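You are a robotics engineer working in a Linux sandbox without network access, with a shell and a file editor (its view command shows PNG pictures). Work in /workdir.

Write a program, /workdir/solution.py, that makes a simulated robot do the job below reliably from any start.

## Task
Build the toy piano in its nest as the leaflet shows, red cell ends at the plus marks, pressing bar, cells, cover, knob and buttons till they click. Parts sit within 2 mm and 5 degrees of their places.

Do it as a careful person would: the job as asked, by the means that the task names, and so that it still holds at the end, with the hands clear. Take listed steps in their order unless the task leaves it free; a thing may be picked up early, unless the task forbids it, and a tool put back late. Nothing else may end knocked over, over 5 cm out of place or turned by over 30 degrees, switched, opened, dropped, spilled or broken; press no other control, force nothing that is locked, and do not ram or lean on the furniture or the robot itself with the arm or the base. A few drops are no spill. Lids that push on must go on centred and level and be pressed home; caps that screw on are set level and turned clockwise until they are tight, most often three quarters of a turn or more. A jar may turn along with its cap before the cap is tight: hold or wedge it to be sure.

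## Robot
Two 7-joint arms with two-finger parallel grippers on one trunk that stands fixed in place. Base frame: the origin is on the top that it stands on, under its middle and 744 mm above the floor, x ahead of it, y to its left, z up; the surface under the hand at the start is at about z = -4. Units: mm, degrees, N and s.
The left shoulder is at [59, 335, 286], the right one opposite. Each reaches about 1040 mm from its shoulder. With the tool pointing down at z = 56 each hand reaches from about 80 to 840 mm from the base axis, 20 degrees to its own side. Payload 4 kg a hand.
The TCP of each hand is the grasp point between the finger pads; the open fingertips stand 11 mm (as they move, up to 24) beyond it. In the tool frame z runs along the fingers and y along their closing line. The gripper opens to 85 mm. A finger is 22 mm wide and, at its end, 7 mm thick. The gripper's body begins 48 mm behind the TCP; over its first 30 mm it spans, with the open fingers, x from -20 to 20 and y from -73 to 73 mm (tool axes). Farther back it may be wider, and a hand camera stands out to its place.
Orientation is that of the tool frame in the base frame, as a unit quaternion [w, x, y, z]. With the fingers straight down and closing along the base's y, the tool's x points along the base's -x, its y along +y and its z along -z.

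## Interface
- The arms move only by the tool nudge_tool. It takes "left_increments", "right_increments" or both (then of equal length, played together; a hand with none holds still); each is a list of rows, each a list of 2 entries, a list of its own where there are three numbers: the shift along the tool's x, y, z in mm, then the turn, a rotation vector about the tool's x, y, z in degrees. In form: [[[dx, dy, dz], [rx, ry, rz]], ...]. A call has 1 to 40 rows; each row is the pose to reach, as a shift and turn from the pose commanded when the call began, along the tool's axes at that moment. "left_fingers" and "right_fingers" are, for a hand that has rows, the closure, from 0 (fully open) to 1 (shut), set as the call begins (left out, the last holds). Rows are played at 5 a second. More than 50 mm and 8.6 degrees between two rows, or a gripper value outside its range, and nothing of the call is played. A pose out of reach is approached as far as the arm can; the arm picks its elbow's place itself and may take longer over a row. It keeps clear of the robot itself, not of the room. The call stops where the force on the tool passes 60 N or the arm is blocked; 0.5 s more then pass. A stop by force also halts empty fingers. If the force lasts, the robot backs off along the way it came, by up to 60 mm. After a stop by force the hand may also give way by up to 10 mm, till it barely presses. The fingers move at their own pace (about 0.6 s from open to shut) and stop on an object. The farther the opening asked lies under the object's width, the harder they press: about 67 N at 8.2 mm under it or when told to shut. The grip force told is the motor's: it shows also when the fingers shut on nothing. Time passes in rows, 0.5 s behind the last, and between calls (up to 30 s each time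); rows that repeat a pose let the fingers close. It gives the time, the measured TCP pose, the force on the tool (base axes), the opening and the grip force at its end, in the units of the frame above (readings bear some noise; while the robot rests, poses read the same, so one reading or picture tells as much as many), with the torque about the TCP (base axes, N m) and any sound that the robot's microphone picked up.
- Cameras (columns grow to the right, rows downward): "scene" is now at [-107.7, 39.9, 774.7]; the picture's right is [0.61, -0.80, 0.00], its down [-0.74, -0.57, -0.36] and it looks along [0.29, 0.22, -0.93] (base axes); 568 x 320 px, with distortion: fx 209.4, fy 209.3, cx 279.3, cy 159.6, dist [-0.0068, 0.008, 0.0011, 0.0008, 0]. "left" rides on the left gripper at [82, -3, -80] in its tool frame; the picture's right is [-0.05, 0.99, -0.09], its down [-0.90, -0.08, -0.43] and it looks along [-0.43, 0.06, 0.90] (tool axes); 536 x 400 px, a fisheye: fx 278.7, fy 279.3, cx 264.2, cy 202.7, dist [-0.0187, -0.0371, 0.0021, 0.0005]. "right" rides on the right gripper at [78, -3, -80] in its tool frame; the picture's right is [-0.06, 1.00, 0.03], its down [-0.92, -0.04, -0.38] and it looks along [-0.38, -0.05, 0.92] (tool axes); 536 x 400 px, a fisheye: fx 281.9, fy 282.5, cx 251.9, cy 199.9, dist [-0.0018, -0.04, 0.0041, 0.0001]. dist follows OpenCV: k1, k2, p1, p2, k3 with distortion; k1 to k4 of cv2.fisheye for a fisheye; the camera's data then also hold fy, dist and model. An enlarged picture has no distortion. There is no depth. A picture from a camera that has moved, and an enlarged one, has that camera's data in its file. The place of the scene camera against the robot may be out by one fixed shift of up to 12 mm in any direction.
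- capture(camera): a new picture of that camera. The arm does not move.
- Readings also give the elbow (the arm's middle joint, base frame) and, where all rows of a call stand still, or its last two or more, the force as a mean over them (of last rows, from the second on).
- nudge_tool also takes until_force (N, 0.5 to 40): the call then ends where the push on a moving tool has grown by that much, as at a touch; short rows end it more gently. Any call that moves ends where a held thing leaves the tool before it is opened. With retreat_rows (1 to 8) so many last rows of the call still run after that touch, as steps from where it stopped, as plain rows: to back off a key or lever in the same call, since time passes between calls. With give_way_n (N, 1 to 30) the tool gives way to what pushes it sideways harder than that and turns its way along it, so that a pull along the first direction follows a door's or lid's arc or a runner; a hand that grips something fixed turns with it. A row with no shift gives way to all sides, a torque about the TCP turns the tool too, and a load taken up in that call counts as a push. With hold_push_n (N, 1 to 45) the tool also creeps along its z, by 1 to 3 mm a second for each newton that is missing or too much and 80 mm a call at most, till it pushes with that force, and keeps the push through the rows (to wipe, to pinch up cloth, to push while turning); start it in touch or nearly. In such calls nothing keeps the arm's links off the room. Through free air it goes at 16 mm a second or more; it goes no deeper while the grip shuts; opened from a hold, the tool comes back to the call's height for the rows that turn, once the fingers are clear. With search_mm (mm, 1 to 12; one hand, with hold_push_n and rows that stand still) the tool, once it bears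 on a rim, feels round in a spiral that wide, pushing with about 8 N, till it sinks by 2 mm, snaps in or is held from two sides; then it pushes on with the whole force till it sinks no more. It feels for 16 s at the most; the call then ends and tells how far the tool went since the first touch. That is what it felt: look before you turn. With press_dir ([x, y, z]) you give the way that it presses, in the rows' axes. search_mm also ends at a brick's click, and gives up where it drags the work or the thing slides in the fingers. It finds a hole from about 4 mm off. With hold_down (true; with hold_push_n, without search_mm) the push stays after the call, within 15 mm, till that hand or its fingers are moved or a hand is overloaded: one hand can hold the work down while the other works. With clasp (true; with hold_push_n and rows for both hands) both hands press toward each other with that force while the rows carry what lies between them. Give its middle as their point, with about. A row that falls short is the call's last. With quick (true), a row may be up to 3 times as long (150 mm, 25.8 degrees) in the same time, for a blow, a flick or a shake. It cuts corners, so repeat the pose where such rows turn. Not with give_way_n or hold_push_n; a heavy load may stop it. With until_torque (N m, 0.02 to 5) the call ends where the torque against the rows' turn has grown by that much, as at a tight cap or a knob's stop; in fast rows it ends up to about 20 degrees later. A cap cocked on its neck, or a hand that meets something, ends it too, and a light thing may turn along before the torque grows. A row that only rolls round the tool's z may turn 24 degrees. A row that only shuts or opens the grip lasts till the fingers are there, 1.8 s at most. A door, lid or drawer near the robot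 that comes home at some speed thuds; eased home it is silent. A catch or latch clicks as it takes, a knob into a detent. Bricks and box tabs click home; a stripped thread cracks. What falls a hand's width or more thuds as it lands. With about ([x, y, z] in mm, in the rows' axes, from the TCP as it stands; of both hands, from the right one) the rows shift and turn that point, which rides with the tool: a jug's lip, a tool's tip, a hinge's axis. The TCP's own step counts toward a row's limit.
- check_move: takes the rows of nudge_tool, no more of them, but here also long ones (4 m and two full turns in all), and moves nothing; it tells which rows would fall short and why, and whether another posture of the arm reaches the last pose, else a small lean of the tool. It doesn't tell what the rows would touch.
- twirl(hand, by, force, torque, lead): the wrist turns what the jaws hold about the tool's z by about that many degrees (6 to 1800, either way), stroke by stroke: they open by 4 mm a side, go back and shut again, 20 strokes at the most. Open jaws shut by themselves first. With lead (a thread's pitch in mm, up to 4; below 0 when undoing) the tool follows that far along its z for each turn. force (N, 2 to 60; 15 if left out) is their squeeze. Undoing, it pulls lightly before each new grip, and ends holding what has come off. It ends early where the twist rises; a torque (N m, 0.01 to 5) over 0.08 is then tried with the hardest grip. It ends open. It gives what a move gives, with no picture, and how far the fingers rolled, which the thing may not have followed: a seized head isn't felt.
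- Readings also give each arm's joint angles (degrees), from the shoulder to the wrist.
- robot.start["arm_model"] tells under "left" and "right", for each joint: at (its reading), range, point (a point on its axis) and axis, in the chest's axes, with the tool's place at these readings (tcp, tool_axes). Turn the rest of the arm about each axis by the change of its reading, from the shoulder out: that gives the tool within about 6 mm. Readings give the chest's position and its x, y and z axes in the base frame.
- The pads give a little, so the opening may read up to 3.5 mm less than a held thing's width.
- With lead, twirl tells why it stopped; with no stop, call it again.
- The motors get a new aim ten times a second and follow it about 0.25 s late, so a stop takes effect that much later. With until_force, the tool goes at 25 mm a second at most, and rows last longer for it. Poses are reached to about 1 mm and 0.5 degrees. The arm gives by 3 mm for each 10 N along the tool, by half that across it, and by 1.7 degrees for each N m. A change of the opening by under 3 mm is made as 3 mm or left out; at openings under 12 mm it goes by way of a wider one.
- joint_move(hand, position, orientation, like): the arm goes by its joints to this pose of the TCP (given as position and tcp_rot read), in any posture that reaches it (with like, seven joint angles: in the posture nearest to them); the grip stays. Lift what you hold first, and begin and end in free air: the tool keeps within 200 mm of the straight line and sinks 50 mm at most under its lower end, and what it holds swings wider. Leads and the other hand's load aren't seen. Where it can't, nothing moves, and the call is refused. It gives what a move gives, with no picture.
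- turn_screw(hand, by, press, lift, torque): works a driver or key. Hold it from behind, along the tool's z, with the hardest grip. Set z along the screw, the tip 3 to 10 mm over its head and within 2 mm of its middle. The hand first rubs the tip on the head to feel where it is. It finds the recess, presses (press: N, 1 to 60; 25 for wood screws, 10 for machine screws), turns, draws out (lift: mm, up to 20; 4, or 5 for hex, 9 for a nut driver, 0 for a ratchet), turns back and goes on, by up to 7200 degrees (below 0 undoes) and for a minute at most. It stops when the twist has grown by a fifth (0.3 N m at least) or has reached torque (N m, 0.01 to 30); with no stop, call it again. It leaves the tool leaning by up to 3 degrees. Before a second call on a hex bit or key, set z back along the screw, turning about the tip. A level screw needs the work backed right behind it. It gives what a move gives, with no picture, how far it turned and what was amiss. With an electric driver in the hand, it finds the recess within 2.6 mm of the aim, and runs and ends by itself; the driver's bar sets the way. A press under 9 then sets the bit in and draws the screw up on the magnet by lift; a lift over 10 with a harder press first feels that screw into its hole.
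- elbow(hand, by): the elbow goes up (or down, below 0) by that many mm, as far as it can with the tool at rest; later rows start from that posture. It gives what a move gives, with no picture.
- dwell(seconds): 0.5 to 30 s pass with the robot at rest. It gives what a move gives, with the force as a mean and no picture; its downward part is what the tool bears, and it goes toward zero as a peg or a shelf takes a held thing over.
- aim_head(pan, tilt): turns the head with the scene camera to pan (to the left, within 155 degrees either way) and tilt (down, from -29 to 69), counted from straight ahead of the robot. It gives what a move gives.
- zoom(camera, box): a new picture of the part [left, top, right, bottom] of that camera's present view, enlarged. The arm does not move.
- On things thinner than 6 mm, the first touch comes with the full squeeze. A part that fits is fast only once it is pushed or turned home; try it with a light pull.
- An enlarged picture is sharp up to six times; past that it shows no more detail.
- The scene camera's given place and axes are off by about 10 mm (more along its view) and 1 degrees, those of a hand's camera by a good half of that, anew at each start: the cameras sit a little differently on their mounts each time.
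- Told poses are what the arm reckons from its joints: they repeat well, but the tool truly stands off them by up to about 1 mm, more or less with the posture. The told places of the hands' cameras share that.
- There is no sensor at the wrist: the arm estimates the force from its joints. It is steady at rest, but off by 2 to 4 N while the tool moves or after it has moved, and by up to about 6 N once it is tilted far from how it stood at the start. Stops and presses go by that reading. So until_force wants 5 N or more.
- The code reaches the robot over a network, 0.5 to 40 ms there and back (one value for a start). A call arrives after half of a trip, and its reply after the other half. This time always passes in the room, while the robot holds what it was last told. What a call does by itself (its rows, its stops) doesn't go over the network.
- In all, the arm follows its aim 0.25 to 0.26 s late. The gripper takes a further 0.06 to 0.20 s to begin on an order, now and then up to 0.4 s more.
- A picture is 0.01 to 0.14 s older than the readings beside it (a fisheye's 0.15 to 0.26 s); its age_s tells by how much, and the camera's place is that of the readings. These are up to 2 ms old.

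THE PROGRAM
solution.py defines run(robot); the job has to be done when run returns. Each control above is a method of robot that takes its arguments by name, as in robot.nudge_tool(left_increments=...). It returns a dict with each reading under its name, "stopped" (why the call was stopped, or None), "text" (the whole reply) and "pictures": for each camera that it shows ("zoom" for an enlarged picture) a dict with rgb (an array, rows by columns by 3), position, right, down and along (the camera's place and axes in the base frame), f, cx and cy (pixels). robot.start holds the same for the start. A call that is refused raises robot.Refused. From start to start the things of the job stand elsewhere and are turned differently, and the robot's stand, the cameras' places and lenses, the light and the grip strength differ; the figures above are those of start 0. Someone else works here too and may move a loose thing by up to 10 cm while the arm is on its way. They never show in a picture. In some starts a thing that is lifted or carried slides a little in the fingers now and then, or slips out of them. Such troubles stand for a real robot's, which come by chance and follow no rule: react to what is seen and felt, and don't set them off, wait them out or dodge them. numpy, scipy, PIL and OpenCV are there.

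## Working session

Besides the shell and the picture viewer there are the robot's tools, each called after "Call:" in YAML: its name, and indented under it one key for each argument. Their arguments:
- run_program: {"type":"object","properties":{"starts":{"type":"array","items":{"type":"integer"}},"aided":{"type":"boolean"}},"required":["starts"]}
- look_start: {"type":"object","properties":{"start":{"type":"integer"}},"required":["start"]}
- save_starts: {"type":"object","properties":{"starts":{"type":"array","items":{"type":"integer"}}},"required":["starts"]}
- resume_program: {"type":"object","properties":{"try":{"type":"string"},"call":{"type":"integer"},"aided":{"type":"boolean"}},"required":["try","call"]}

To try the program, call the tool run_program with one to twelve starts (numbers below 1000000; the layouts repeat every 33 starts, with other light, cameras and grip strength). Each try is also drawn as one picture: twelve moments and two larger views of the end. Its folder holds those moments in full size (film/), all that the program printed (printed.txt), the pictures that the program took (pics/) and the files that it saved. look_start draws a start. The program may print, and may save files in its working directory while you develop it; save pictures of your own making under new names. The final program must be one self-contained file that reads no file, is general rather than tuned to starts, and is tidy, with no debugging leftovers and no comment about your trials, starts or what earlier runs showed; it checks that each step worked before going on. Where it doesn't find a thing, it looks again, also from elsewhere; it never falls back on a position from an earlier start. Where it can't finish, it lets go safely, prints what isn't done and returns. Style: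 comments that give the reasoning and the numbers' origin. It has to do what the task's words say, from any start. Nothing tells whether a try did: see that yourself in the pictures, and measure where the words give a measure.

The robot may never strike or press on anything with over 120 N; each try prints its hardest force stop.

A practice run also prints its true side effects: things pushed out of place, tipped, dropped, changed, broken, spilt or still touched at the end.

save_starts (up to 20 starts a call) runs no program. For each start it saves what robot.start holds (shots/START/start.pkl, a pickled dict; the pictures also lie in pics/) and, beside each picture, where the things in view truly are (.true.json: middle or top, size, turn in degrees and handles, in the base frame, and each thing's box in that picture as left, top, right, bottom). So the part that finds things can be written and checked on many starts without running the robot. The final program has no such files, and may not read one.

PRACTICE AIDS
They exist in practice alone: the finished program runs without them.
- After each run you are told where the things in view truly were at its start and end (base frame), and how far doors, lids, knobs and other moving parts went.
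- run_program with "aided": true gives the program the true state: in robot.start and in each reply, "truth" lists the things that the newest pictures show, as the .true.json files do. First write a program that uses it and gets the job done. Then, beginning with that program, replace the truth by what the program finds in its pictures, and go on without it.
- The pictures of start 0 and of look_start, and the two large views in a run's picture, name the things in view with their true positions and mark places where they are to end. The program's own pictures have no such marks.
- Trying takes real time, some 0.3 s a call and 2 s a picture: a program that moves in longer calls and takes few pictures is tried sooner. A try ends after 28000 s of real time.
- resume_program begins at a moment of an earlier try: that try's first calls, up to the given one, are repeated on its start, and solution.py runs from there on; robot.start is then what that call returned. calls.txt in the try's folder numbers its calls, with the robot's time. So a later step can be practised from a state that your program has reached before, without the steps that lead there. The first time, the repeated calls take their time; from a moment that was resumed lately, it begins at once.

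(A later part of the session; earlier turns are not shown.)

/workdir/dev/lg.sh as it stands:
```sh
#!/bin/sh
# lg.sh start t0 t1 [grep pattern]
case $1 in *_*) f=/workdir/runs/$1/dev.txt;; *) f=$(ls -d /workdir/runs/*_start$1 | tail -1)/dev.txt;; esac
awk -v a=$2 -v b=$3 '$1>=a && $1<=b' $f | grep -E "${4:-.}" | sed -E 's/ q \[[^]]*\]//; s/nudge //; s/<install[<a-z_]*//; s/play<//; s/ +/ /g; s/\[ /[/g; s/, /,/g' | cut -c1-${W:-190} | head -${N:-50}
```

Call:
run_program:
  starts: [145,146,147,148,149,150,151,152,153,154,155,156]
  aided: true

```text
start 145: the program ran to its end; ended at 496 s after 208 calls; force stops 0; side effects: none; picture: runs/032_start145/film.png
truly, at the start (base frame, mm): contact board middle [456.0, 446.0, 13.0], turned -91.0 degrees; dome strip middle [511.0, 440.0, 14.0], turned -98.0 degrees; red piano key middle [354.0, 868.0, 9.0], turned -107.0 degrees; orange piano key middle [634.0, 708.0, 5.0], turned 11.0 degrees; yellow piano key middle [507.0, 812.0, 9.0], turned 26.0 degrees; green piano key middle [362.0, 689.0, 9.0], turned 56.0 degrees; teal piano key middle [176.0, 702.0, 5.0], turned 141.0 degrees; blue piano key middle [320.0, 799.0, 9.0], turned -94.0 degrees; purple piano key middle [484.0, 952.0, 5.0], turned 110.0 degrees; pink piano key middle [473.0, 665.0, 9.0], turned -88.0 degrees; large speaker middle [472.0, 168.0, 11.0], turned 32.0 degrees; key bar middle [544.0, 439.0, 16.0], turned 80.0 degrees; dry cell middle [392.0, 174.0, 11.0], turned -38.0 degrees; dry cell middle [369.0, 140.0, 15.0], turned -106.0 degrees; dry cell middle [371.0, 20.0, 11.0], turned -14.0 degrees; piano cover middle [84.0, 164.0, 21.0], turned -163.0 degrees
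truly, at the end (base frame, mm): contact board middle [273.0, 472.0, 12.0], turned 82.0 degrees; dome strip middle [273.0, 473.0, 17.0], turned 82.0 degrees; red piano key middle [354.0, 868.0, 9.0], turned -107.0 degrees; orange piano key middle [634.0, 708.0, 5.0], turned 11.0 degrees; yellow piano key middle [507.0, 812.0, 9.0], turned 26.0 degrees; green piano key middle [362.0, 689.0, 9.0], turned 56.0 degrees; teal piano key middle [176.0, 702.0, 5.0], turned 141.0 degrees; blue piano key middle [320.0, 799.0, 9.0], turned -94.0 degrees; purple piano key middle [484.0, 952.0, 5.0], turned 110.0 degrees; pink piano key middle [473.0, 665.0, 9.0], turned -88.0 degrees; large speaker middle [472.0, 168.0, 11.0], turned 32.0 degrees; key bar middle [544.0, 439.0, 16.0], turned 81.0 degrees; dry cell middle [392.0, 174.0, 11.0], turned -38.0 degrees; dry cell middle [369.0, 140.0, 15.0], turned -106.0 degrees; dry cell middle [371.0, 20.0, 11.0], turned -14.0 degrees; piano cover middle [84.0, 164.0, 21.0], turned -163.0 degrees

start 146: the program ran to its end; ended at 446 s after 191 calls; force stops 0; side effects: none; picture: runs/032_start146/film.png
truly, at the start (base frame, mm): contact board middle [434.0, 30.0, 12.0], turned 85.0 degrees; dome strip middle [484.0, 24.0, 13.0], turned -91.0 degrees; red piano key middle [425.0, 419.0, 8.0], turned -80.0 degrees; orange piano key middle [412.0, 463.0, 8.0], turned -102.0 degrees; yellow piano key middle [286.0, 344.0, 8.0], turned 76.0 degrees; green piano key middle [280.0, 477.0, 8.0], turned 99.0 degrees; teal piano key middle [287.0, 417.0, 8.0], turned -88.0 degrees; blue piano key middle [86.0, 189.0, 4.0], turned -45.0 degrees; purple piano key middle [326.0, 281.0, 8.0], turned -95.0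 degrees; pink piano key middle [593.0, 304.0, 4.0], turned -133.0 degrees; large speaker middle [547.0, -239.0, 4.0], turned 63.0 degrees; key bar middle [549.0, 19.0, 10.0], turned 93.0 degrees; dry cell middle [417.0, -177.0, 10.0], turned 58.0 degrees; dry cell middle [346.0, -321.0, 10.0], turned 177.0 degrees; dry cell middle [376.0, -403.0, 9.0], turned 65.0 degrees; piano cover middle [226.0, -233.0, 20.0], turned 81.0 degrees
truly, at the end (base frame, mm): contact board middle [253.0, 53.0, 11.0], turned 87.0 degrees; dome strip middle [253.0, 53.0, 16.0], turned 87.0 degrees; red piano key middle [425.0, 419.0, 8.0], turned -80.0 degrees; orange piano key middle [412.0, 463.0, 8.0], turned -102.0 degrees; yellow piano key middle [286.0, 344.0, 8.0], turned 76.0 degrees; green piano key middle [280.0, 477.0, 8.0], turned 99.0 degrees; teal piano key middle [287.0, 417.0, 8.0], turned -88.0 degrees; blue piano key middle [86.0, 189.0, 4.0], turned -45.0 degrees; purple piano key middle [326.0, 281.0, 8.0], turned -95.0 degrees; pink piano key middle [593.0, 304.0, 4.0], turned -133.0 degrees; large speaker middle [547.0, -239.0, 4.0], turned 63.0 degrees; key bar middle [549.0, 19.0, 10.0], turned 93.0 degrees; dry cell middle [417.0, -177.0, 10.0], turned 58.0 degrees; dry cell middle [346.0, -321.0, 10.0], turned 177.0 degrees; dry cell middle [376.0, -403.0, 9.0], turned 65.0 degrees; piano cover middle [226.0, -233.0, 20.0], turned 81.0 degrees

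start 147: the program ran to its end; ended at 428 s after 184 calls; force stops 0; side effects: none; picture: runs/032_start147/film.png
truly, at the start (base frame, mm): contact board middle [474.0, 182.0, 11.0], turned 82.0 degrees; dome strip middle [525.0, 175.0, 12.0], turned -98.0 degrees; red piano key middle [195.0, 359.0, 3.0], turned -161.0 degrees; orange piano key middle [393.0, 614.0, 7.0], turned -98.0 degrees; yellow piano key middle [357.0, 547.0, 7.0], turned -97.0 degrees; green piano key middle [479.0, 403.0, 7.0], turned 50.0 degrees; teal piano key middle [491.0, 557.0, 7.0], turned -131.0 degrees; blue piano key middle [447.0, 502.0, 7.0], turned 93.0 degrees; purple piano key middle [416.0, 736.0, 3.0], turned 98.0 degrees; pink piano key middle [247.0, 733.0, 3.0], turned 110.0 degrees; large speaker middle [499.0, -348.0, 3.0], turned 139.0 degrees; key bar middle [583.0, 159.0, 14.0], turned 78.0 degrees; dry cell middle [469.0, -2.0, 10.0], turned -130.0 degrees; dry cell middle [408.0, -136.0, 10.0], turned -117.0 degrees; dry cell middle [352.0, -257.0, 7.0], turned -111.0 degrees; piano cover middle [197.0, -79.0, 20.0], turned -96.0 degrees
truly, at the end (base frame, mm): contact board middle [283.0, 209.0, 10.0], turned 82.0 degrees; dome strip middle [283.0, 209.0, 17.0], turned -98.0 degrees; red piano key middle [195.0, 359.0, 3.0], turned -161.0 degrees; orange piano key middle [393.0, 614.0, 7.0], turned -98.0 degrees; yellow piano key middle [357.0, 547.0, 7.0], turned -97.0 degrees; green piano key middle [479.0, 403.0, 7.0], turned 50.0 degrees; teal piano key middle [491.0, 557.0, 7.0], turned -131.0 degrees; blue piano key middle [447.0, 502.0, 7.0], turned 93.0 degrees; purple piano key middle [416.0, 736.0, 3.0], turned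 98.0 degrees; pink piano key middle [247.0, 733.0, 3.0], turned 110.0 degrees; large speaker middle [499.0, -348.0, 3.0], turned 139.0 degrees; key bar middle [578.0, 160.0, 14.0], turned 77.0 degrees; dry cell middle [469.0, -2.0, 10.0], turned -130.0 degrees; dry cell middle [408.0, -136.0, 10.0], turned -117.0 degrees; dry cell middle [352.0, -257.0, 7.0], turned -111.0 degrees; piano cover middle [197.0, -79.0, 20.0], turned -96.0 degrees

start 148: the program ran to its end; ended at 496 s after 214 calls; force stops 0; side effects: none; picture: runs/032_start148/film.png
truly, at the start (base frame, mm): contact board middle [336.0, 426.0, 9.0], turned -85.0 degrees; dome strip middle [381.0, 431.0, 10.0], turned -79.0 degrees; red piano key middle [124.0, 644.0, 5.0], turned -62.0 degrees; orange piano key middle [191.0, 797.0, 5.0], turned 56.0 degrees; yellow piano key middle [427.0, 805.0, 1.0], turned 6.0 degrees; green piano key middle [237.0, 715.0, 5.0], turned 122.0 degrees; teal piano key middle [55.0, 808.0, 5.0], turned -89.0 degrees; blue piano key middle [175.0, 905.0, 5.0], turned -55.0 degrees; purple piano key middle [115.0, 693.0, 5.0], turned -71.0 degrees; pink piano key middle [66.0, 733.0, 5.0], turned 119.0 degrees; large speaker middle [445.0, 10.0, 5.0], turned 54.0 degrees; key bar middle [426.0, 440.0, 12.0], turned -79.0 degrees; dry cell middle [252.0, 228.0, 2.0], turned 82.0 degrees; dry cell middle [274.0, 110.0, 2.0], turned -73.0 degrees; dry cell middle [395.0, 48.0, 11.0], turned -73.0 degrees; piano cover middle [139.0, 81.0, 17.0], turned -74.0 degrees
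truly, at the end (base frame, mm): contact board middle [154.0, 382.0, 8.0], turned -77.0 degrees; dome strip middle [153.0, 382.0, 13.0], turned -77.0 degrees; red piano key middle [124.0, 644.0, 5.0], turned -62.0 degrees; orange piano key middle [191.0, 797.0, 5.0], turned 56.0 degrees; yellow piano key middle [427.0, 805.0, 1.0], turned 6.0 degrees; green piano key middle [237.0, 715.0, 5.0], turned 122.0 degrees; teal piano key middle [55.0, 808.0, 5.0], turned -89.0 degrees; blue piano key middle [175.0, 905.0, 5.0], turned -55.0 degrees; purple piano key middle [115.0, 693.0, 5.0], turned -71.0 degrees; pink piano key middle [66.0, 733.0, 5.0], turned 119.0 degrees; large speaker middle [445.0, 10.0, 5.0], turned 54.0 degrees; key bar middle [426.0, 440.0, 12.0], turned -79.0 degrees; dry cell middle [252.0, 228.0, 2.0], turned 82.0 degrees; dry cell middle [274.0, 110.0, 2.0], turned -73.0 degrees; dry cell middle [395.0, 48.0, 11.0], turned -73.0 degrees; piano cover middle [139.0, 81.0, 17.0], turned -74.0 degrees

start 149: the program ran to its end; ended at 400 s after 164 calls; force stops 0; side effects: piano strip was dropped, not set down; picture: runs/032_start149/film.png
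truly, at the start (base frame, mm): contact board middle [436.0, -183.0, 9.0], turned 96.0 degrees; dome strip middle [487.0, -171.0, 10.0], turned -81.0 degrees; red piano key middle [380.0, 159.0, 5.0], turned -84.0 degrees; orange piano key middle [216.0, 179.0, 5.0], turned 12.0 degrees; yellow piano key middle [559.0, 137.0, 1.0], turned -162.0 degrees; green piano key middle [421.0, 58.0, 5.0], turned -171.0 degrees; teal piano key middle [344.0, 237.0, 5.0], turned -77.0 degrees; blue piano key middle [294.0, 309.0, 1.0], turned 116.0 degrees; purple piano key middle [232.0, 18.0, 5.0], turned 99.0 degrees; pink piano key middle [238.0, 72.0, 5.0], turned 91.0 degrees; large speaker middle [684.0, -473.0, 1.0], turned -34.0 degrees; key bar middle [536.0, -172.0, 12.0], turned -89.0 degrees; dry cell middle [484.0, -350.0, 8.0], turned -100.0 degrees; dry cell middle [487.0, -471.0, 8.0], turned -92.0 degrees; dry cell middle [469.0, -542.0, 8.0], turned 98.0 degrees; piano cover middle [284.0, -498.0, 18.0], turned -80.0 degrees
truly, at the end (base frame, mm): contact board middle [249.0, -192.0, 8.0], turned -80.0 degrees; dome strip middle [248.0, -192.0, 15.0], turned 100.0 degrees; red piano key middle [380.0, 159.0, 5.0], turned -84.0 degrees; orange piano key middle [216.0, 179.0, 5.0], turned 12.0 degrees; yellow piano key middle [559.0, 137.0, 1.0], turned -162.0 degrees; green piano key middle [421.0, 58.0, 5.0], turned -171.0 degrees; teal piano key middle [344.0, 237.0, 5.0], turned -77.0 degrees; blue piano key middle [294.0, 309.0, 1.0], turned 116.0 degrees; purple piano key middle [232.0, 18.0, 5.0], turned 99.0 degrees; pink piano key middle [238.0, 72.0, 5.0], turned 91.0 degrees; large speaker middle [684.0, -473.0, 1.0], turned -34.0 degrees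; key bar middle [536.0, -172.0, 12.0], turned -89.0 degrees; dry cell middle [484.0, -350.0, 8.0], turned -100.0 degrees; dry cell middle [487.0, -471.0, 8.0], turned -92.0 degrees; dry cell middle [469.0, -542.0, 8.0], turned 98.0 degrees; piano cover middle [284.0, -498.0, 18.0], turned -80.0 degrees

start 150: the program ran to its end; ended at 612 s after 253 calls; force stops 0; side effects: none; picture: runs/032_start150/film.png
truly, at the start (base frame, mm): contact board middle [502.0, 357.0, 9.0], turned 77.0 degrees; dome strip middle [551.0, 344.0, 10.0], turned -104.0 degrees; red piano key middle [742.0, 579.0, 2.0], turned 164.0 degrees; orange piano key middle [158.0, 423.0, 2.0], turned -43.0 degrees; yellow piano key middle [357.0, 692.0, 6.0], turned 168.0 degrees; green piano key middle [529.0, 586.0, 6.0], turned 90.0 degrees; teal piano key middle [510.0, 674.0, 6.0], turned -129.0 degrees; blue piano key middle [254.0, 705.0, 2.0], turned 144.0 degrees; purple piano key middle [544.0, 755.0, 6.0], turned 101.0 degrees; pink piano key middle [422.0, 776.0, 6.0], turned 102.0 degrees; large speaker middle [539.0, 83.0, 1.0], turned 57.0 degrees; key bar middle [592.0, 315.0, 12.0], turned 72.0 degrees; dry cell middle [360.0, 107.0, 11.0], turned 76.0 degrees; dry cell middle [372.0, 62.0, 8.0], turned -10.0 degrees; dry cell middle [321.0, -52.0, 11.0], turned 76.0 degrees; piano cover middle [187.0, 100.0, 17.0], turned 59.0 degrees
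truly, at the end (base frame, mm): contact board middle [321.0, 403.0, 8.0], turned 76.0 degrees; dome strip middle [321.0, 402.0, 13.0], turned -104.0 degrees; red piano key middle [742.0, 579.0, 2.0], turned 164.0 degrees; orange piano key middle [158.0, 423.0, 2.0], turned -43.0 degrees; yellow piano key middle [357.0, 692.0, 6.0], turned 168.0 degrees; green piano key middle [529.0, 586.0, 6.0], turned 90.0 degrees; teal piano key middle [510.0, 674.0, 6.0], turned -129.0 degrees; blue piano key middle [254.0, 705.0, 2.0], turned 144.0 degrees; purple piano key middle [544.0, 755.0, 6.0], turned 101.0 degrees; pink piano key middle [422.0, 776.0, 6.0], turned 102.0 degrees; large speaker middle [539.0, 83.0, 1.0], turned 57.0 degrees; key bar middle [592.0, 315.0, 12.0], turned 72.0 degrees; dry cell middle [360.0, 107.0, 11.0], turned 76.0 degrees; dry cell middle [372.0, 60.0, 8.0], turned -10.0 degrees; dry cell middle [321.0, -52.0, 11.0], turned 76.0 degrees; piano cover middle [187.0, 100.0, 17.0], turned 59.0 degrees

start 151: the program ran to its end; ended at 639 s after 272 calls; force stops 0; side effects: none; picture: runs/032_start151/film.png
truly, at the start (base frame, mm): contact board middle [461.0, 250.0, 12.0], turned 94.0 degrees; dome strip middle [508.0, 246.0, 13.0], turned -93.0 degrees; red piano key middle [334.0, 659.0, 8.0], turned -89.0 degrees; orange piano key middle [410.0, 741.0, 4.0], turned -114.0 degrees; yellow piano key middle [431.0, 528.0, 8.0], turned 29.0 degrees; green piano key middle [416.0, 446.0, 8.0], turned 75.0 degrees; teal piano key middle [636.0, 621.0, 4.0], turned -116.0 degrees; blue piano key middle [473.0, 616.0, 8.0], turned 22.0 degrees; purple piano key middle [331.0, 584.0, 8.0], turned -109.0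 degrees; pink piano key middle [301.0, 520.0, 8.0], turned -112.0 degrees; large speaker middle [413.0, -164.0, 10.0], turned -173.0 degrees; key bar middle [556.0, 253.0, 15.0], turned 85.0 degrees; dry cell middle [324.0, -38.0, 5.0], turned -126.0 degrees; dry cell middle [407.0, -54.0, 10.0], turned -168.0 degrees; dry cell middle [332.0, -208.0, 5.0], turned -40.0 degrees; piano cover middle [206.0, -19.0, 20.0], turned -81.0 degrees
truly, at the end (base frame, mm): contact board middle [280.0, 275.0, 11.0], turned -95.0 degrees; dome strip middle [280.0, 275.0, 16.0], turned -95.0 degrees; red piano key middle [334.0, 659.0, 8.0], turned -89.0 degrees; orange piano key middle [410.0, 741.0, 4.0], turned -114.0 degrees; yellow piano key middle [431.0, 528.0, 8.0], turned 29.0 degrees; green piano key middle [416.0, 446.0, 8.0], turned 75.0 degrees; teal piano key middle [636.0, 621.0, 4.0], turned -116.0 degrees; blue piano key middle [473.0, 616.0, 8.0], turned 22.0 degrees; purple piano key middle [331.0, 584.0, 8.0], turned -109.0 degrees; pink piano key middle [301.0, 520.0, 8.0], turned -112.0 degrees; large speaker middle [413.0, -164.0, 10.0], turned -173.0 degrees; key bar middle [556.0, 253.0, 15.0], turned 84.0 degrees; dry cell middle [324.0, -38.0, 5.0], turned -126.0 degrees; dry cell middle [407.0, -54.0, 10.0], turned -168.0 degrees; dry cell middle [332.0, -208.0, 5.0], turned -40.0 degrees; piano cover middle [206.0, -19.0, 20.0], turned -81.0 degrees

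start 152: the program ran to its end; ended at 684 s after 279 calls; force stops 0; side effects: none; picture: runs/032_start152/film.png
truly, at the start (base frame, mm): contact board middle [536.0, 343.0, 12.0], turned 74.0 degrees; dome strip middle [581.0, 335.0, 14.0], turned -103.0 degrees; red piano key middle [478.0, 746.0, 9.0], turned 18.0 degrees; orange piano key middle [606.0, 656.0, 9.0], turned -89.0 degrees; yellow piano key middle [541.0, 554.0, 9.0], turned 59.0 degrees; green piano key middle [413.0, 633.0, 9.0], turned 115.0 degrees; teal piano key middle [564.0, 826.0, 5.0], turned -103.0 degrees; blue piano key middle [267.0, 713.0, 5.0], turned 10.0 degrees; purple piano key middle [724.0, 592.0, 5.0], turned 85.0 degrees; pink piano key middle [421.0, 576.0, 9.0], turned 78.0 degrees; large speaker middle [605.0, 31.0, 5.0], turned 39.0 degrees; key bar middle [627.0, 333.0, 16.0], turned -102.0 degrees; dry cell middle [330.0, 133.0, 6.0], turned 78.0 degrees; dry cell middle [418.0, 44.0, 16.0], turned 77.0 degrees; dry cell middle [333.0, -116.0, 5.0], turned -39.0 degrees; piano cover middle [235.0, 75.0, 23.0], turned -92.0 degrees
truly, at the end (base frame, mm): contact board middle [342.0, 391.0, 12.0], turned -103.0 degrees; dome strip middle [342.0, 391.0, 19.0], turned -103.0 degrees; red piano key middle [478.0, 746.0, 9.0], turned 18.0 degrees; orange piano key middle [606.0, 656.0, 9.0], turned -89.0 degrees; yellow piano key middle [541.0, 554.0, 9.0], turned 59.0 degrees; green piano key middle [413.0, 633.0, 9.0], turned 115.0 degrees; teal piano key middle [564.0, 826.0, 5.0], turned -103.0 degrees; blue piano key middle [267.0, 713.0, 5.0], turned 10.0 degrees; purple piano key middle [724.0, 592.0, 5.0], turned 85.0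 degrees; pink piano key middle [421.0, 576.0, 9.0], turned 78.0 degrees; large speaker middle [605.0, 31.0, 5.0], turned 39.0 degrees; key bar middle [627.0, 333.0, 16.0], turned -102.0 degrees; dry cell middle [330.0, 133.0, 6.0], turned 78.0 degrees; dry cell middle [418.0, 44.0, 16.0], turned 77.0 degrees; dry cell middle [333.0, -116.0, 5.0], turned -39.0 degrees; piano cover middle [235.0, 75.0, 23.0], turned -92.0 degrees

start 153: the program ran to its end; ended at 632 s after 266 calls; force stops 0; side effects: none; picture: runs/032_start153/film.png
truly, at the start (base frame, mm): contact board middle [461.0, 130.0, 7.0], turned 81.0 degrees; dome strip middle [512.0, 128.0, 8.0], turned -96.0 degrees; red piano key middle [644.0, 442.0, 0.0], turned -170.0 degrees; orange piano key middle [359.0, 474.0, 3.0], turned -5.0 degrees; yellow piano key middle [594.0, 638.0, 0.0], turned -56.0 degrees; green piano key middle [533.0, 516.0, 3.0], turned 59.0 degrees; teal piano key middle [359.0, 346.0, 3.0], turned -111.0 degrees; blue piano key middle [691.0, 349.0, 0.0], turned -105.0 degrees; purple piano key middle [482.0, 375.0, 3.0], turned 104.0 degrees; pink piano key middle [189.0, 438.0, 0.0], turned -34.0 degrees; large speaker middle [427.0, -249.0, 5.0], turned 4.0 degrees; key bar middle [563.0, 105.0, 10.0], turned 88.0 degrees; dry cell middle [310.0, -73.0, 0.0], turned -93.0 degrees; dry cell middle [381.0, -187.0, 10.0], turned -100.0 degrees; dry cell middle [320.0, -379.0, 0.0], turned 145.0 degrees; piano cover middle [162.0, -142.0, 17.0], turned -100.0 degrees
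truly, at the end (base frame, mm): contact board middle [275.0, 145.0, 7.0], turned -97.0 degrees; dome strip middle [276.0, 146.0, 13.0], turned 83.0 degrees; red piano key middle [644.0, 442.0, 0.0], turned -170.0 degrees; orange piano key middle [359.0, 474.0, 3.0], turned -5.0 degrees; yellow piano key middle [594.0, 638.0, 0.0], turned -56.0 degrees; green piano key middle [533.0, 516.0, 3.0], turned 59.0 degrees; teal piano key middle [359.0, 346.0, 3.0], turned -111.0 degrees; blue piano key middle [691.0, 349.0, 0.0], turned -105.0 degrees; purple piano key middle [482.0, 375.0, 3.0], turned 104.0 degrees; pink piano key middle [189.0, 438.0, 0.0], turned -34.0 degrees; large speaker middle [427.0, -249.0, 5.0], turned 4.0 degrees; key bar middle [563.0, 105.0, 10.0], turned 88.0 degrees; dry cell middle [310.0, -73.0, 0.0], turned -93.0 degrees; dry cell middle [381.0, -187.0, 10.0], turned -100.0 degrees; dry cell middle [320.0, -379.0, 0.0], turned 145.0 degrees; piano cover middle [162.0, -142.0, 17.0], turned -100.0 degrees

start 154: the program ran to its end; ended at 381 s after 170 calls; force stops 0; side effects: none; picture: runs/032_start154/film.png
truly, at the start (base frame, mm): contact board middle [445.0, -68.0, 6.0], turned 88.0 degrees; dome strip middle [497.0, -67.0, 8.0], turned -91.0 degrees; red piano key middle [596.0, 240.0, -1.0], turned 64.0 degrees; orange piano key middle [473.0, 254.0, 3.0], turned 177.0 degrees; yellow piano key middle [340.0, 163.0, 3.0], turned -77.0 degrees; green piano key middle [295.0, 261.0, 3.0], turned 84.0 degrees; teal piano key middle [307.0, 323.0, 3.0], turned 91.0 degrees; blue piano key middle [422.0, 363.0, 3.0], turned -44.0 degrees; purple piano key middle [106.0, 142.0, -1.0], turned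 27.0 degrees; pink piano key middle [398.0, 450.0, -1.0], turned 123.0 degrees; large speaker middle [643.0, -499.0, -2.0], turned 45.0 degrees; key bar middle [549.0, -68.0, 9.0], turned 80.0 degrees; dry cell middle [401.0, -284.0, 5.0], turned -176.0 degrees; dry cell middle [362.0, -367.0, 5.0], turned -164.0 degrees; dry cell middle [304.0, -430.0, -1.0], turned -16.0 degrees; piano cover middle [177.0, -373.0, 15.0], turned -93.0 degrees
truly, at the end (base frame, mm): contact board middle [255.0, -62.0, 5.0], turned -91.0 degrees; dome strip middle [255.0, -62.0, 11.0], turned 89.0 degrees; red piano key middle [596.0, 240.0, -1.0], turned 64.0 degrees; orange piano key middle [473.0, 254.0, 3.0], turned 177.0 degrees; yellow piano key middle [340.0, 163.0, 3.0], turned -77.0 degrees; green piano key middle [295.0, 261.0, 3.0], turned 84.0 degrees; teal piano key middle [307.0, 323.0, 3.0], turned 91.0 degrees; blue piano key middle [422.0, 363.0, 3.0], turned -44.0 degrees; purple piano key middle [106.0, 142.0, -1.0], turned 27.0 degrees; pink piano key middle [398.0, 450.0, -1.0], turned 123.0 degrees; large speaker middle [643.0, -499.0, -2.0], turned 45.0 degrees; key bar middle [549.0, -68.0, 9.0], turned 80.0 degrees; dry cell middle [401.0, -284.0, 5.0], turned -176.0 degrees; dry cell middle [362.0, -367.0, 5.0], turned -164.0 degrees; dry cell middle [304.0, -430.0, -1.0], turned -16.0 degrees; piano cover middle [177.0, -373.0, 15.0], turned -93.0 degrees

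start 155: the program ran to its end; ended at 1140 s after 411 calls; force stops 0; side effects: piano strip was dropped, not set down; picture: runs/032_start155/film.png
truly, at the start (base frame, mm): contact board middle [406.0, 284.0, 12.0], turned -94.0 degrees; dome strip middle [461.0, 289.0, 14.0], turned -86.0 degrees; red piano key middle [163.0, 602.0, 8.0], turned 82.0 degrees; orange piano key middle [128.0, 197.0, 4.0], turned -153.0 degrees; yellow piano key middle [308.0, 667.0, 8.0], turned -86.0 degrees; green piano key middle [323.0, 546.0, 8.0], turned -31.0 degrees; teal piano key middle [163.0, 491.0, 8.0], turned -96.0 degrees; blue piano key middle [143.0, 684.0, 8.0], turned -101.0 degrees; purple piano key middle [305.0, 617.0, 8.0], turned 96.0 degrees; pink piano key middle [436.0, 579.0, 4.0], turned 19.0 degrees; large speaker middle [535.0, 13.0, 4.0], turned 68.0 degrees; key bar middle [509.0, 274.0, 15.0], turned 100.0 degrees; dry cell middle [381.0, 127.0, 4.0], turned 179.0 degrees; dry cell middle [411.0, -60.0, 11.0], turned -135.0 degrees; dry cell middle [313.0, -70.0, 5.0], turned -122.0 degrees; piano cover middle [165.0, -74.0, 21.0], turned -77.0 degrees
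truly, at the end (base frame, mm): contact board middle [218.0, 273.0, 11.0], turned 94.0 degrees; dome strip middle [311.0, 288.0, 28.0], turned -116.0 degrees; red piano key middle [163.0, 602.0, 8.0], turned 82.0 degrees; orange piano key middle [128.0, 197.0, 4.0], turned -153.0 degrees; yellow piano key middle [308.0, 667.0, 8.0], turned -86.0 degrees; green piano key middle [323.0, 546.0, 8.0], turned -31.0 degrees; teal piano key middle [163.0, 491.0, 8.0], turned -96.0 degrees; blue piano key middle [143.0, 684.0, 8.0], turned -101.0 degrees; purple piano key middle [305.0, 617.0, 8.0], turned 96.0 degrees; pink piano key middle [436.0, 579.0, 4.0], turned 19.0 degrees; large speaker middle [535.0, 13.0, 4.0], turned 68.0 degrees; key bar middle [509.0, 274.0, 15.0], turned 100.0 degrees; dry cell middle [381.0, 127.0, 4.0], turned 179.0 degrees; dry cell middle [411.0, -60.0, 11.0], turned -135.0 degrees; dry cell middle [313.0, -70.0, 5.0], turned -122.0 degrees; piano cover middle [165.0, -74.0, 21.0], turned -77.0 degrees

start 156: the program ran to its end; ended at 399 s after 178 calls; force stops 0; side effects: none; picture: runs/032_start156/film.png
truly, at the start (base frame, mm): contact board middle [391.0, -198.0, 13.0], turned 102.0 degrees; dome strip middle [443.0, -194.0, 14.0], turned -87.0 degrees; red piano key middle [388.0, 25.0, 10.0], turned -84.0 degrees; orange piano key middle [206.0, 148.0, 10.0], turned 127.0 degrees; yellow piano key middle [93.0, 124.0, 6.0], turned -160.0 degrees; green piano key middle [242.0, 67.0, 10.0], turned 112.0 degrees; teal piano key middle [544.0, 89.0, 6.0], turned 56.0 degrees; blue piano key middle [303.0, 223.0, 10.0], turned -106.0 degrees; purple piano key middle [210.0, 12.0, 10.0],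 turned -97.0 degrees; pink piano key middle [367.0, 148.0, 10.0], turned 67.0 degrees; large speaker middle [465.0, -384.0, 12.0], turned 60.0 degrees; key bar middle [497.0, -195.0, 17.0], turned 90.0 degrees; dry cell middle [354.0, -432.0, 16.0], turned -78.0 degrees; dry cell middle [373.0, -520.0, 16.0], turned -78.0 degrees; dry cell middle [344.0, -671.0, 6.0], turned -101.0 degrees; piano cover middle [94.0, -524.0, 23.0], turned 20.0 degrees
truly, at the end (base frame, mm): contact board middle [199.0, -204.0, 13.0], turned 93.0 degrees; dome strip middle [198.0, -204.0, 19.0], turned -88.0 degrees; red piano key middle [388.0, 25.0, 10.0], turned -84.0 degrees; orange piano key middle [206.0, 148.0, 10.0], turned 127.0 degrees; yellow piano key middle [93.0, 124.0, 6.0], turned -160.0 degrees; green piano key middle [242.0, 67.0, 10.0], turned 112.0 degrees; teal piano key middle [544.0, 89.0, 6.0], turned 56.0 degrees; blue piano key middle [303.0, 223.0, 10.0], turned -106.0 degrees; purple piano key middle [210.0, 12.0, 10.0], turned -97.0 degrees; pink piano key middle [367.0, 148.0, 10.0], turned 67.0 degrees; large speaker middle [465.0, -384.0, 12.0], turned 60.0 degrees; key bar middle [497.0, -195.0, 17.0], turned 90.0 degrees; dry cell middle [354.0, -432.0, 16.0], turned -78.0 degrees; dry cell middle [373.0, -520.0, 16.0], turned -78.0 degrees; dry cell middle [344.0, -671.0, 6.0], turned -101.0 degrees; piano cover middle [94.0, -524.0, 23.0], turned 20.0 degrees
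```

```bash
cd /workdir && ls && wc -l src/*.py && ls runs | tail -15 && cat dev/h.sh dev/q.sh dev/s.sh && N=60 dev/h.sh runs/032_start149 strip
```

```text
__pycache__
build.sh
dev
dev.txt
pics
runs
shots
solution.py
src
start0
v
    81 src/a_geom.py
   191 src/b_shape.py
   224 src/c_models.py
   293 src/d_vision.py
    88 src/e_detect.py
   426 src/f_arm.py
   143 src/g_setup.py
   153 src/h_kit.py
   227 src/i_find.py
   198 src/j_plan.py
   155 src/k_search.py
   391 src/l_job.py
  2570 total
031_start142
031_start143
031_start144
032_start145
032_start146
032_start147
032_start148
032_start149
032_start150
032_start151
032_start152
032_start153
032_start154
032_start155
032_start156
#!/bin/sh
# h.sh run [name]: compact history
grep -E "PLAN|SETBACK|FALLEN|LOST|DROPPED" /workdir/runs/$1/dev.txt | grep -E "${2:-.}" | sed -E 's/ +/ /g; s/\[ /[/g; s/\.[0-9]+ (PLAN|SETBACK|FALLEN)/ \1/; s/(contact board|dome strip|key bar|[a-z]+ (key|knob|button)|cell [0-9]|cover|speaker):? //; s/FALLEN/F/; s/ cpu [0-9]+//; s/ n [0-9]+//; s/PLAN \[[^]]*\]/P/; s/SETBACK/!/; s/([0-9][0-9])\.[0-9]*/\1/g; s/\[([0-9]+), [0-9]+, [0-9]+\] sc/v\1/; s/\(.ASIDE.*/ASIDE/; s/the fingers //; s/it is not where.*/not there/; s/met something beside it/bump/' | tr '\n' ' ' | sed -E 's/ ([0-9]+ F )/\n\1/g; s/ +[0-9]+ (P|!) / \1 /g' | cut -c1-${W:-190} | head -${N:-8}; echo
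#!/bin/sh
W=${W:-240} /workdir/dev/lg.sh "$@" | sed -E "s/\{'until_force': 8\}//; s/stopped in row [0-9]+ \([a-z]+ hand\): //; s/best_fit<best_fit<//; s/<advance//; s/the force on the tool ch.*//; s/'press_dir': \[[^]]*\]//; s/hold_push_n//"
#!/bin/sh
# summary of the newest runs: s.sh NNN [pattern]
for d in /workdir/runs/$1_*; do echo "== $d $(grep END $d/dev.txt)"; grep -E "${2:-SETBACK|Error|Lost}" $d/dev.txt | sed -E 's/ +/ /g' | cut -c1-${W:-130} | head -${N:-12}; done
grep: /workdir/runs/runs/032_start149/dev.txt: No such file or directory
```

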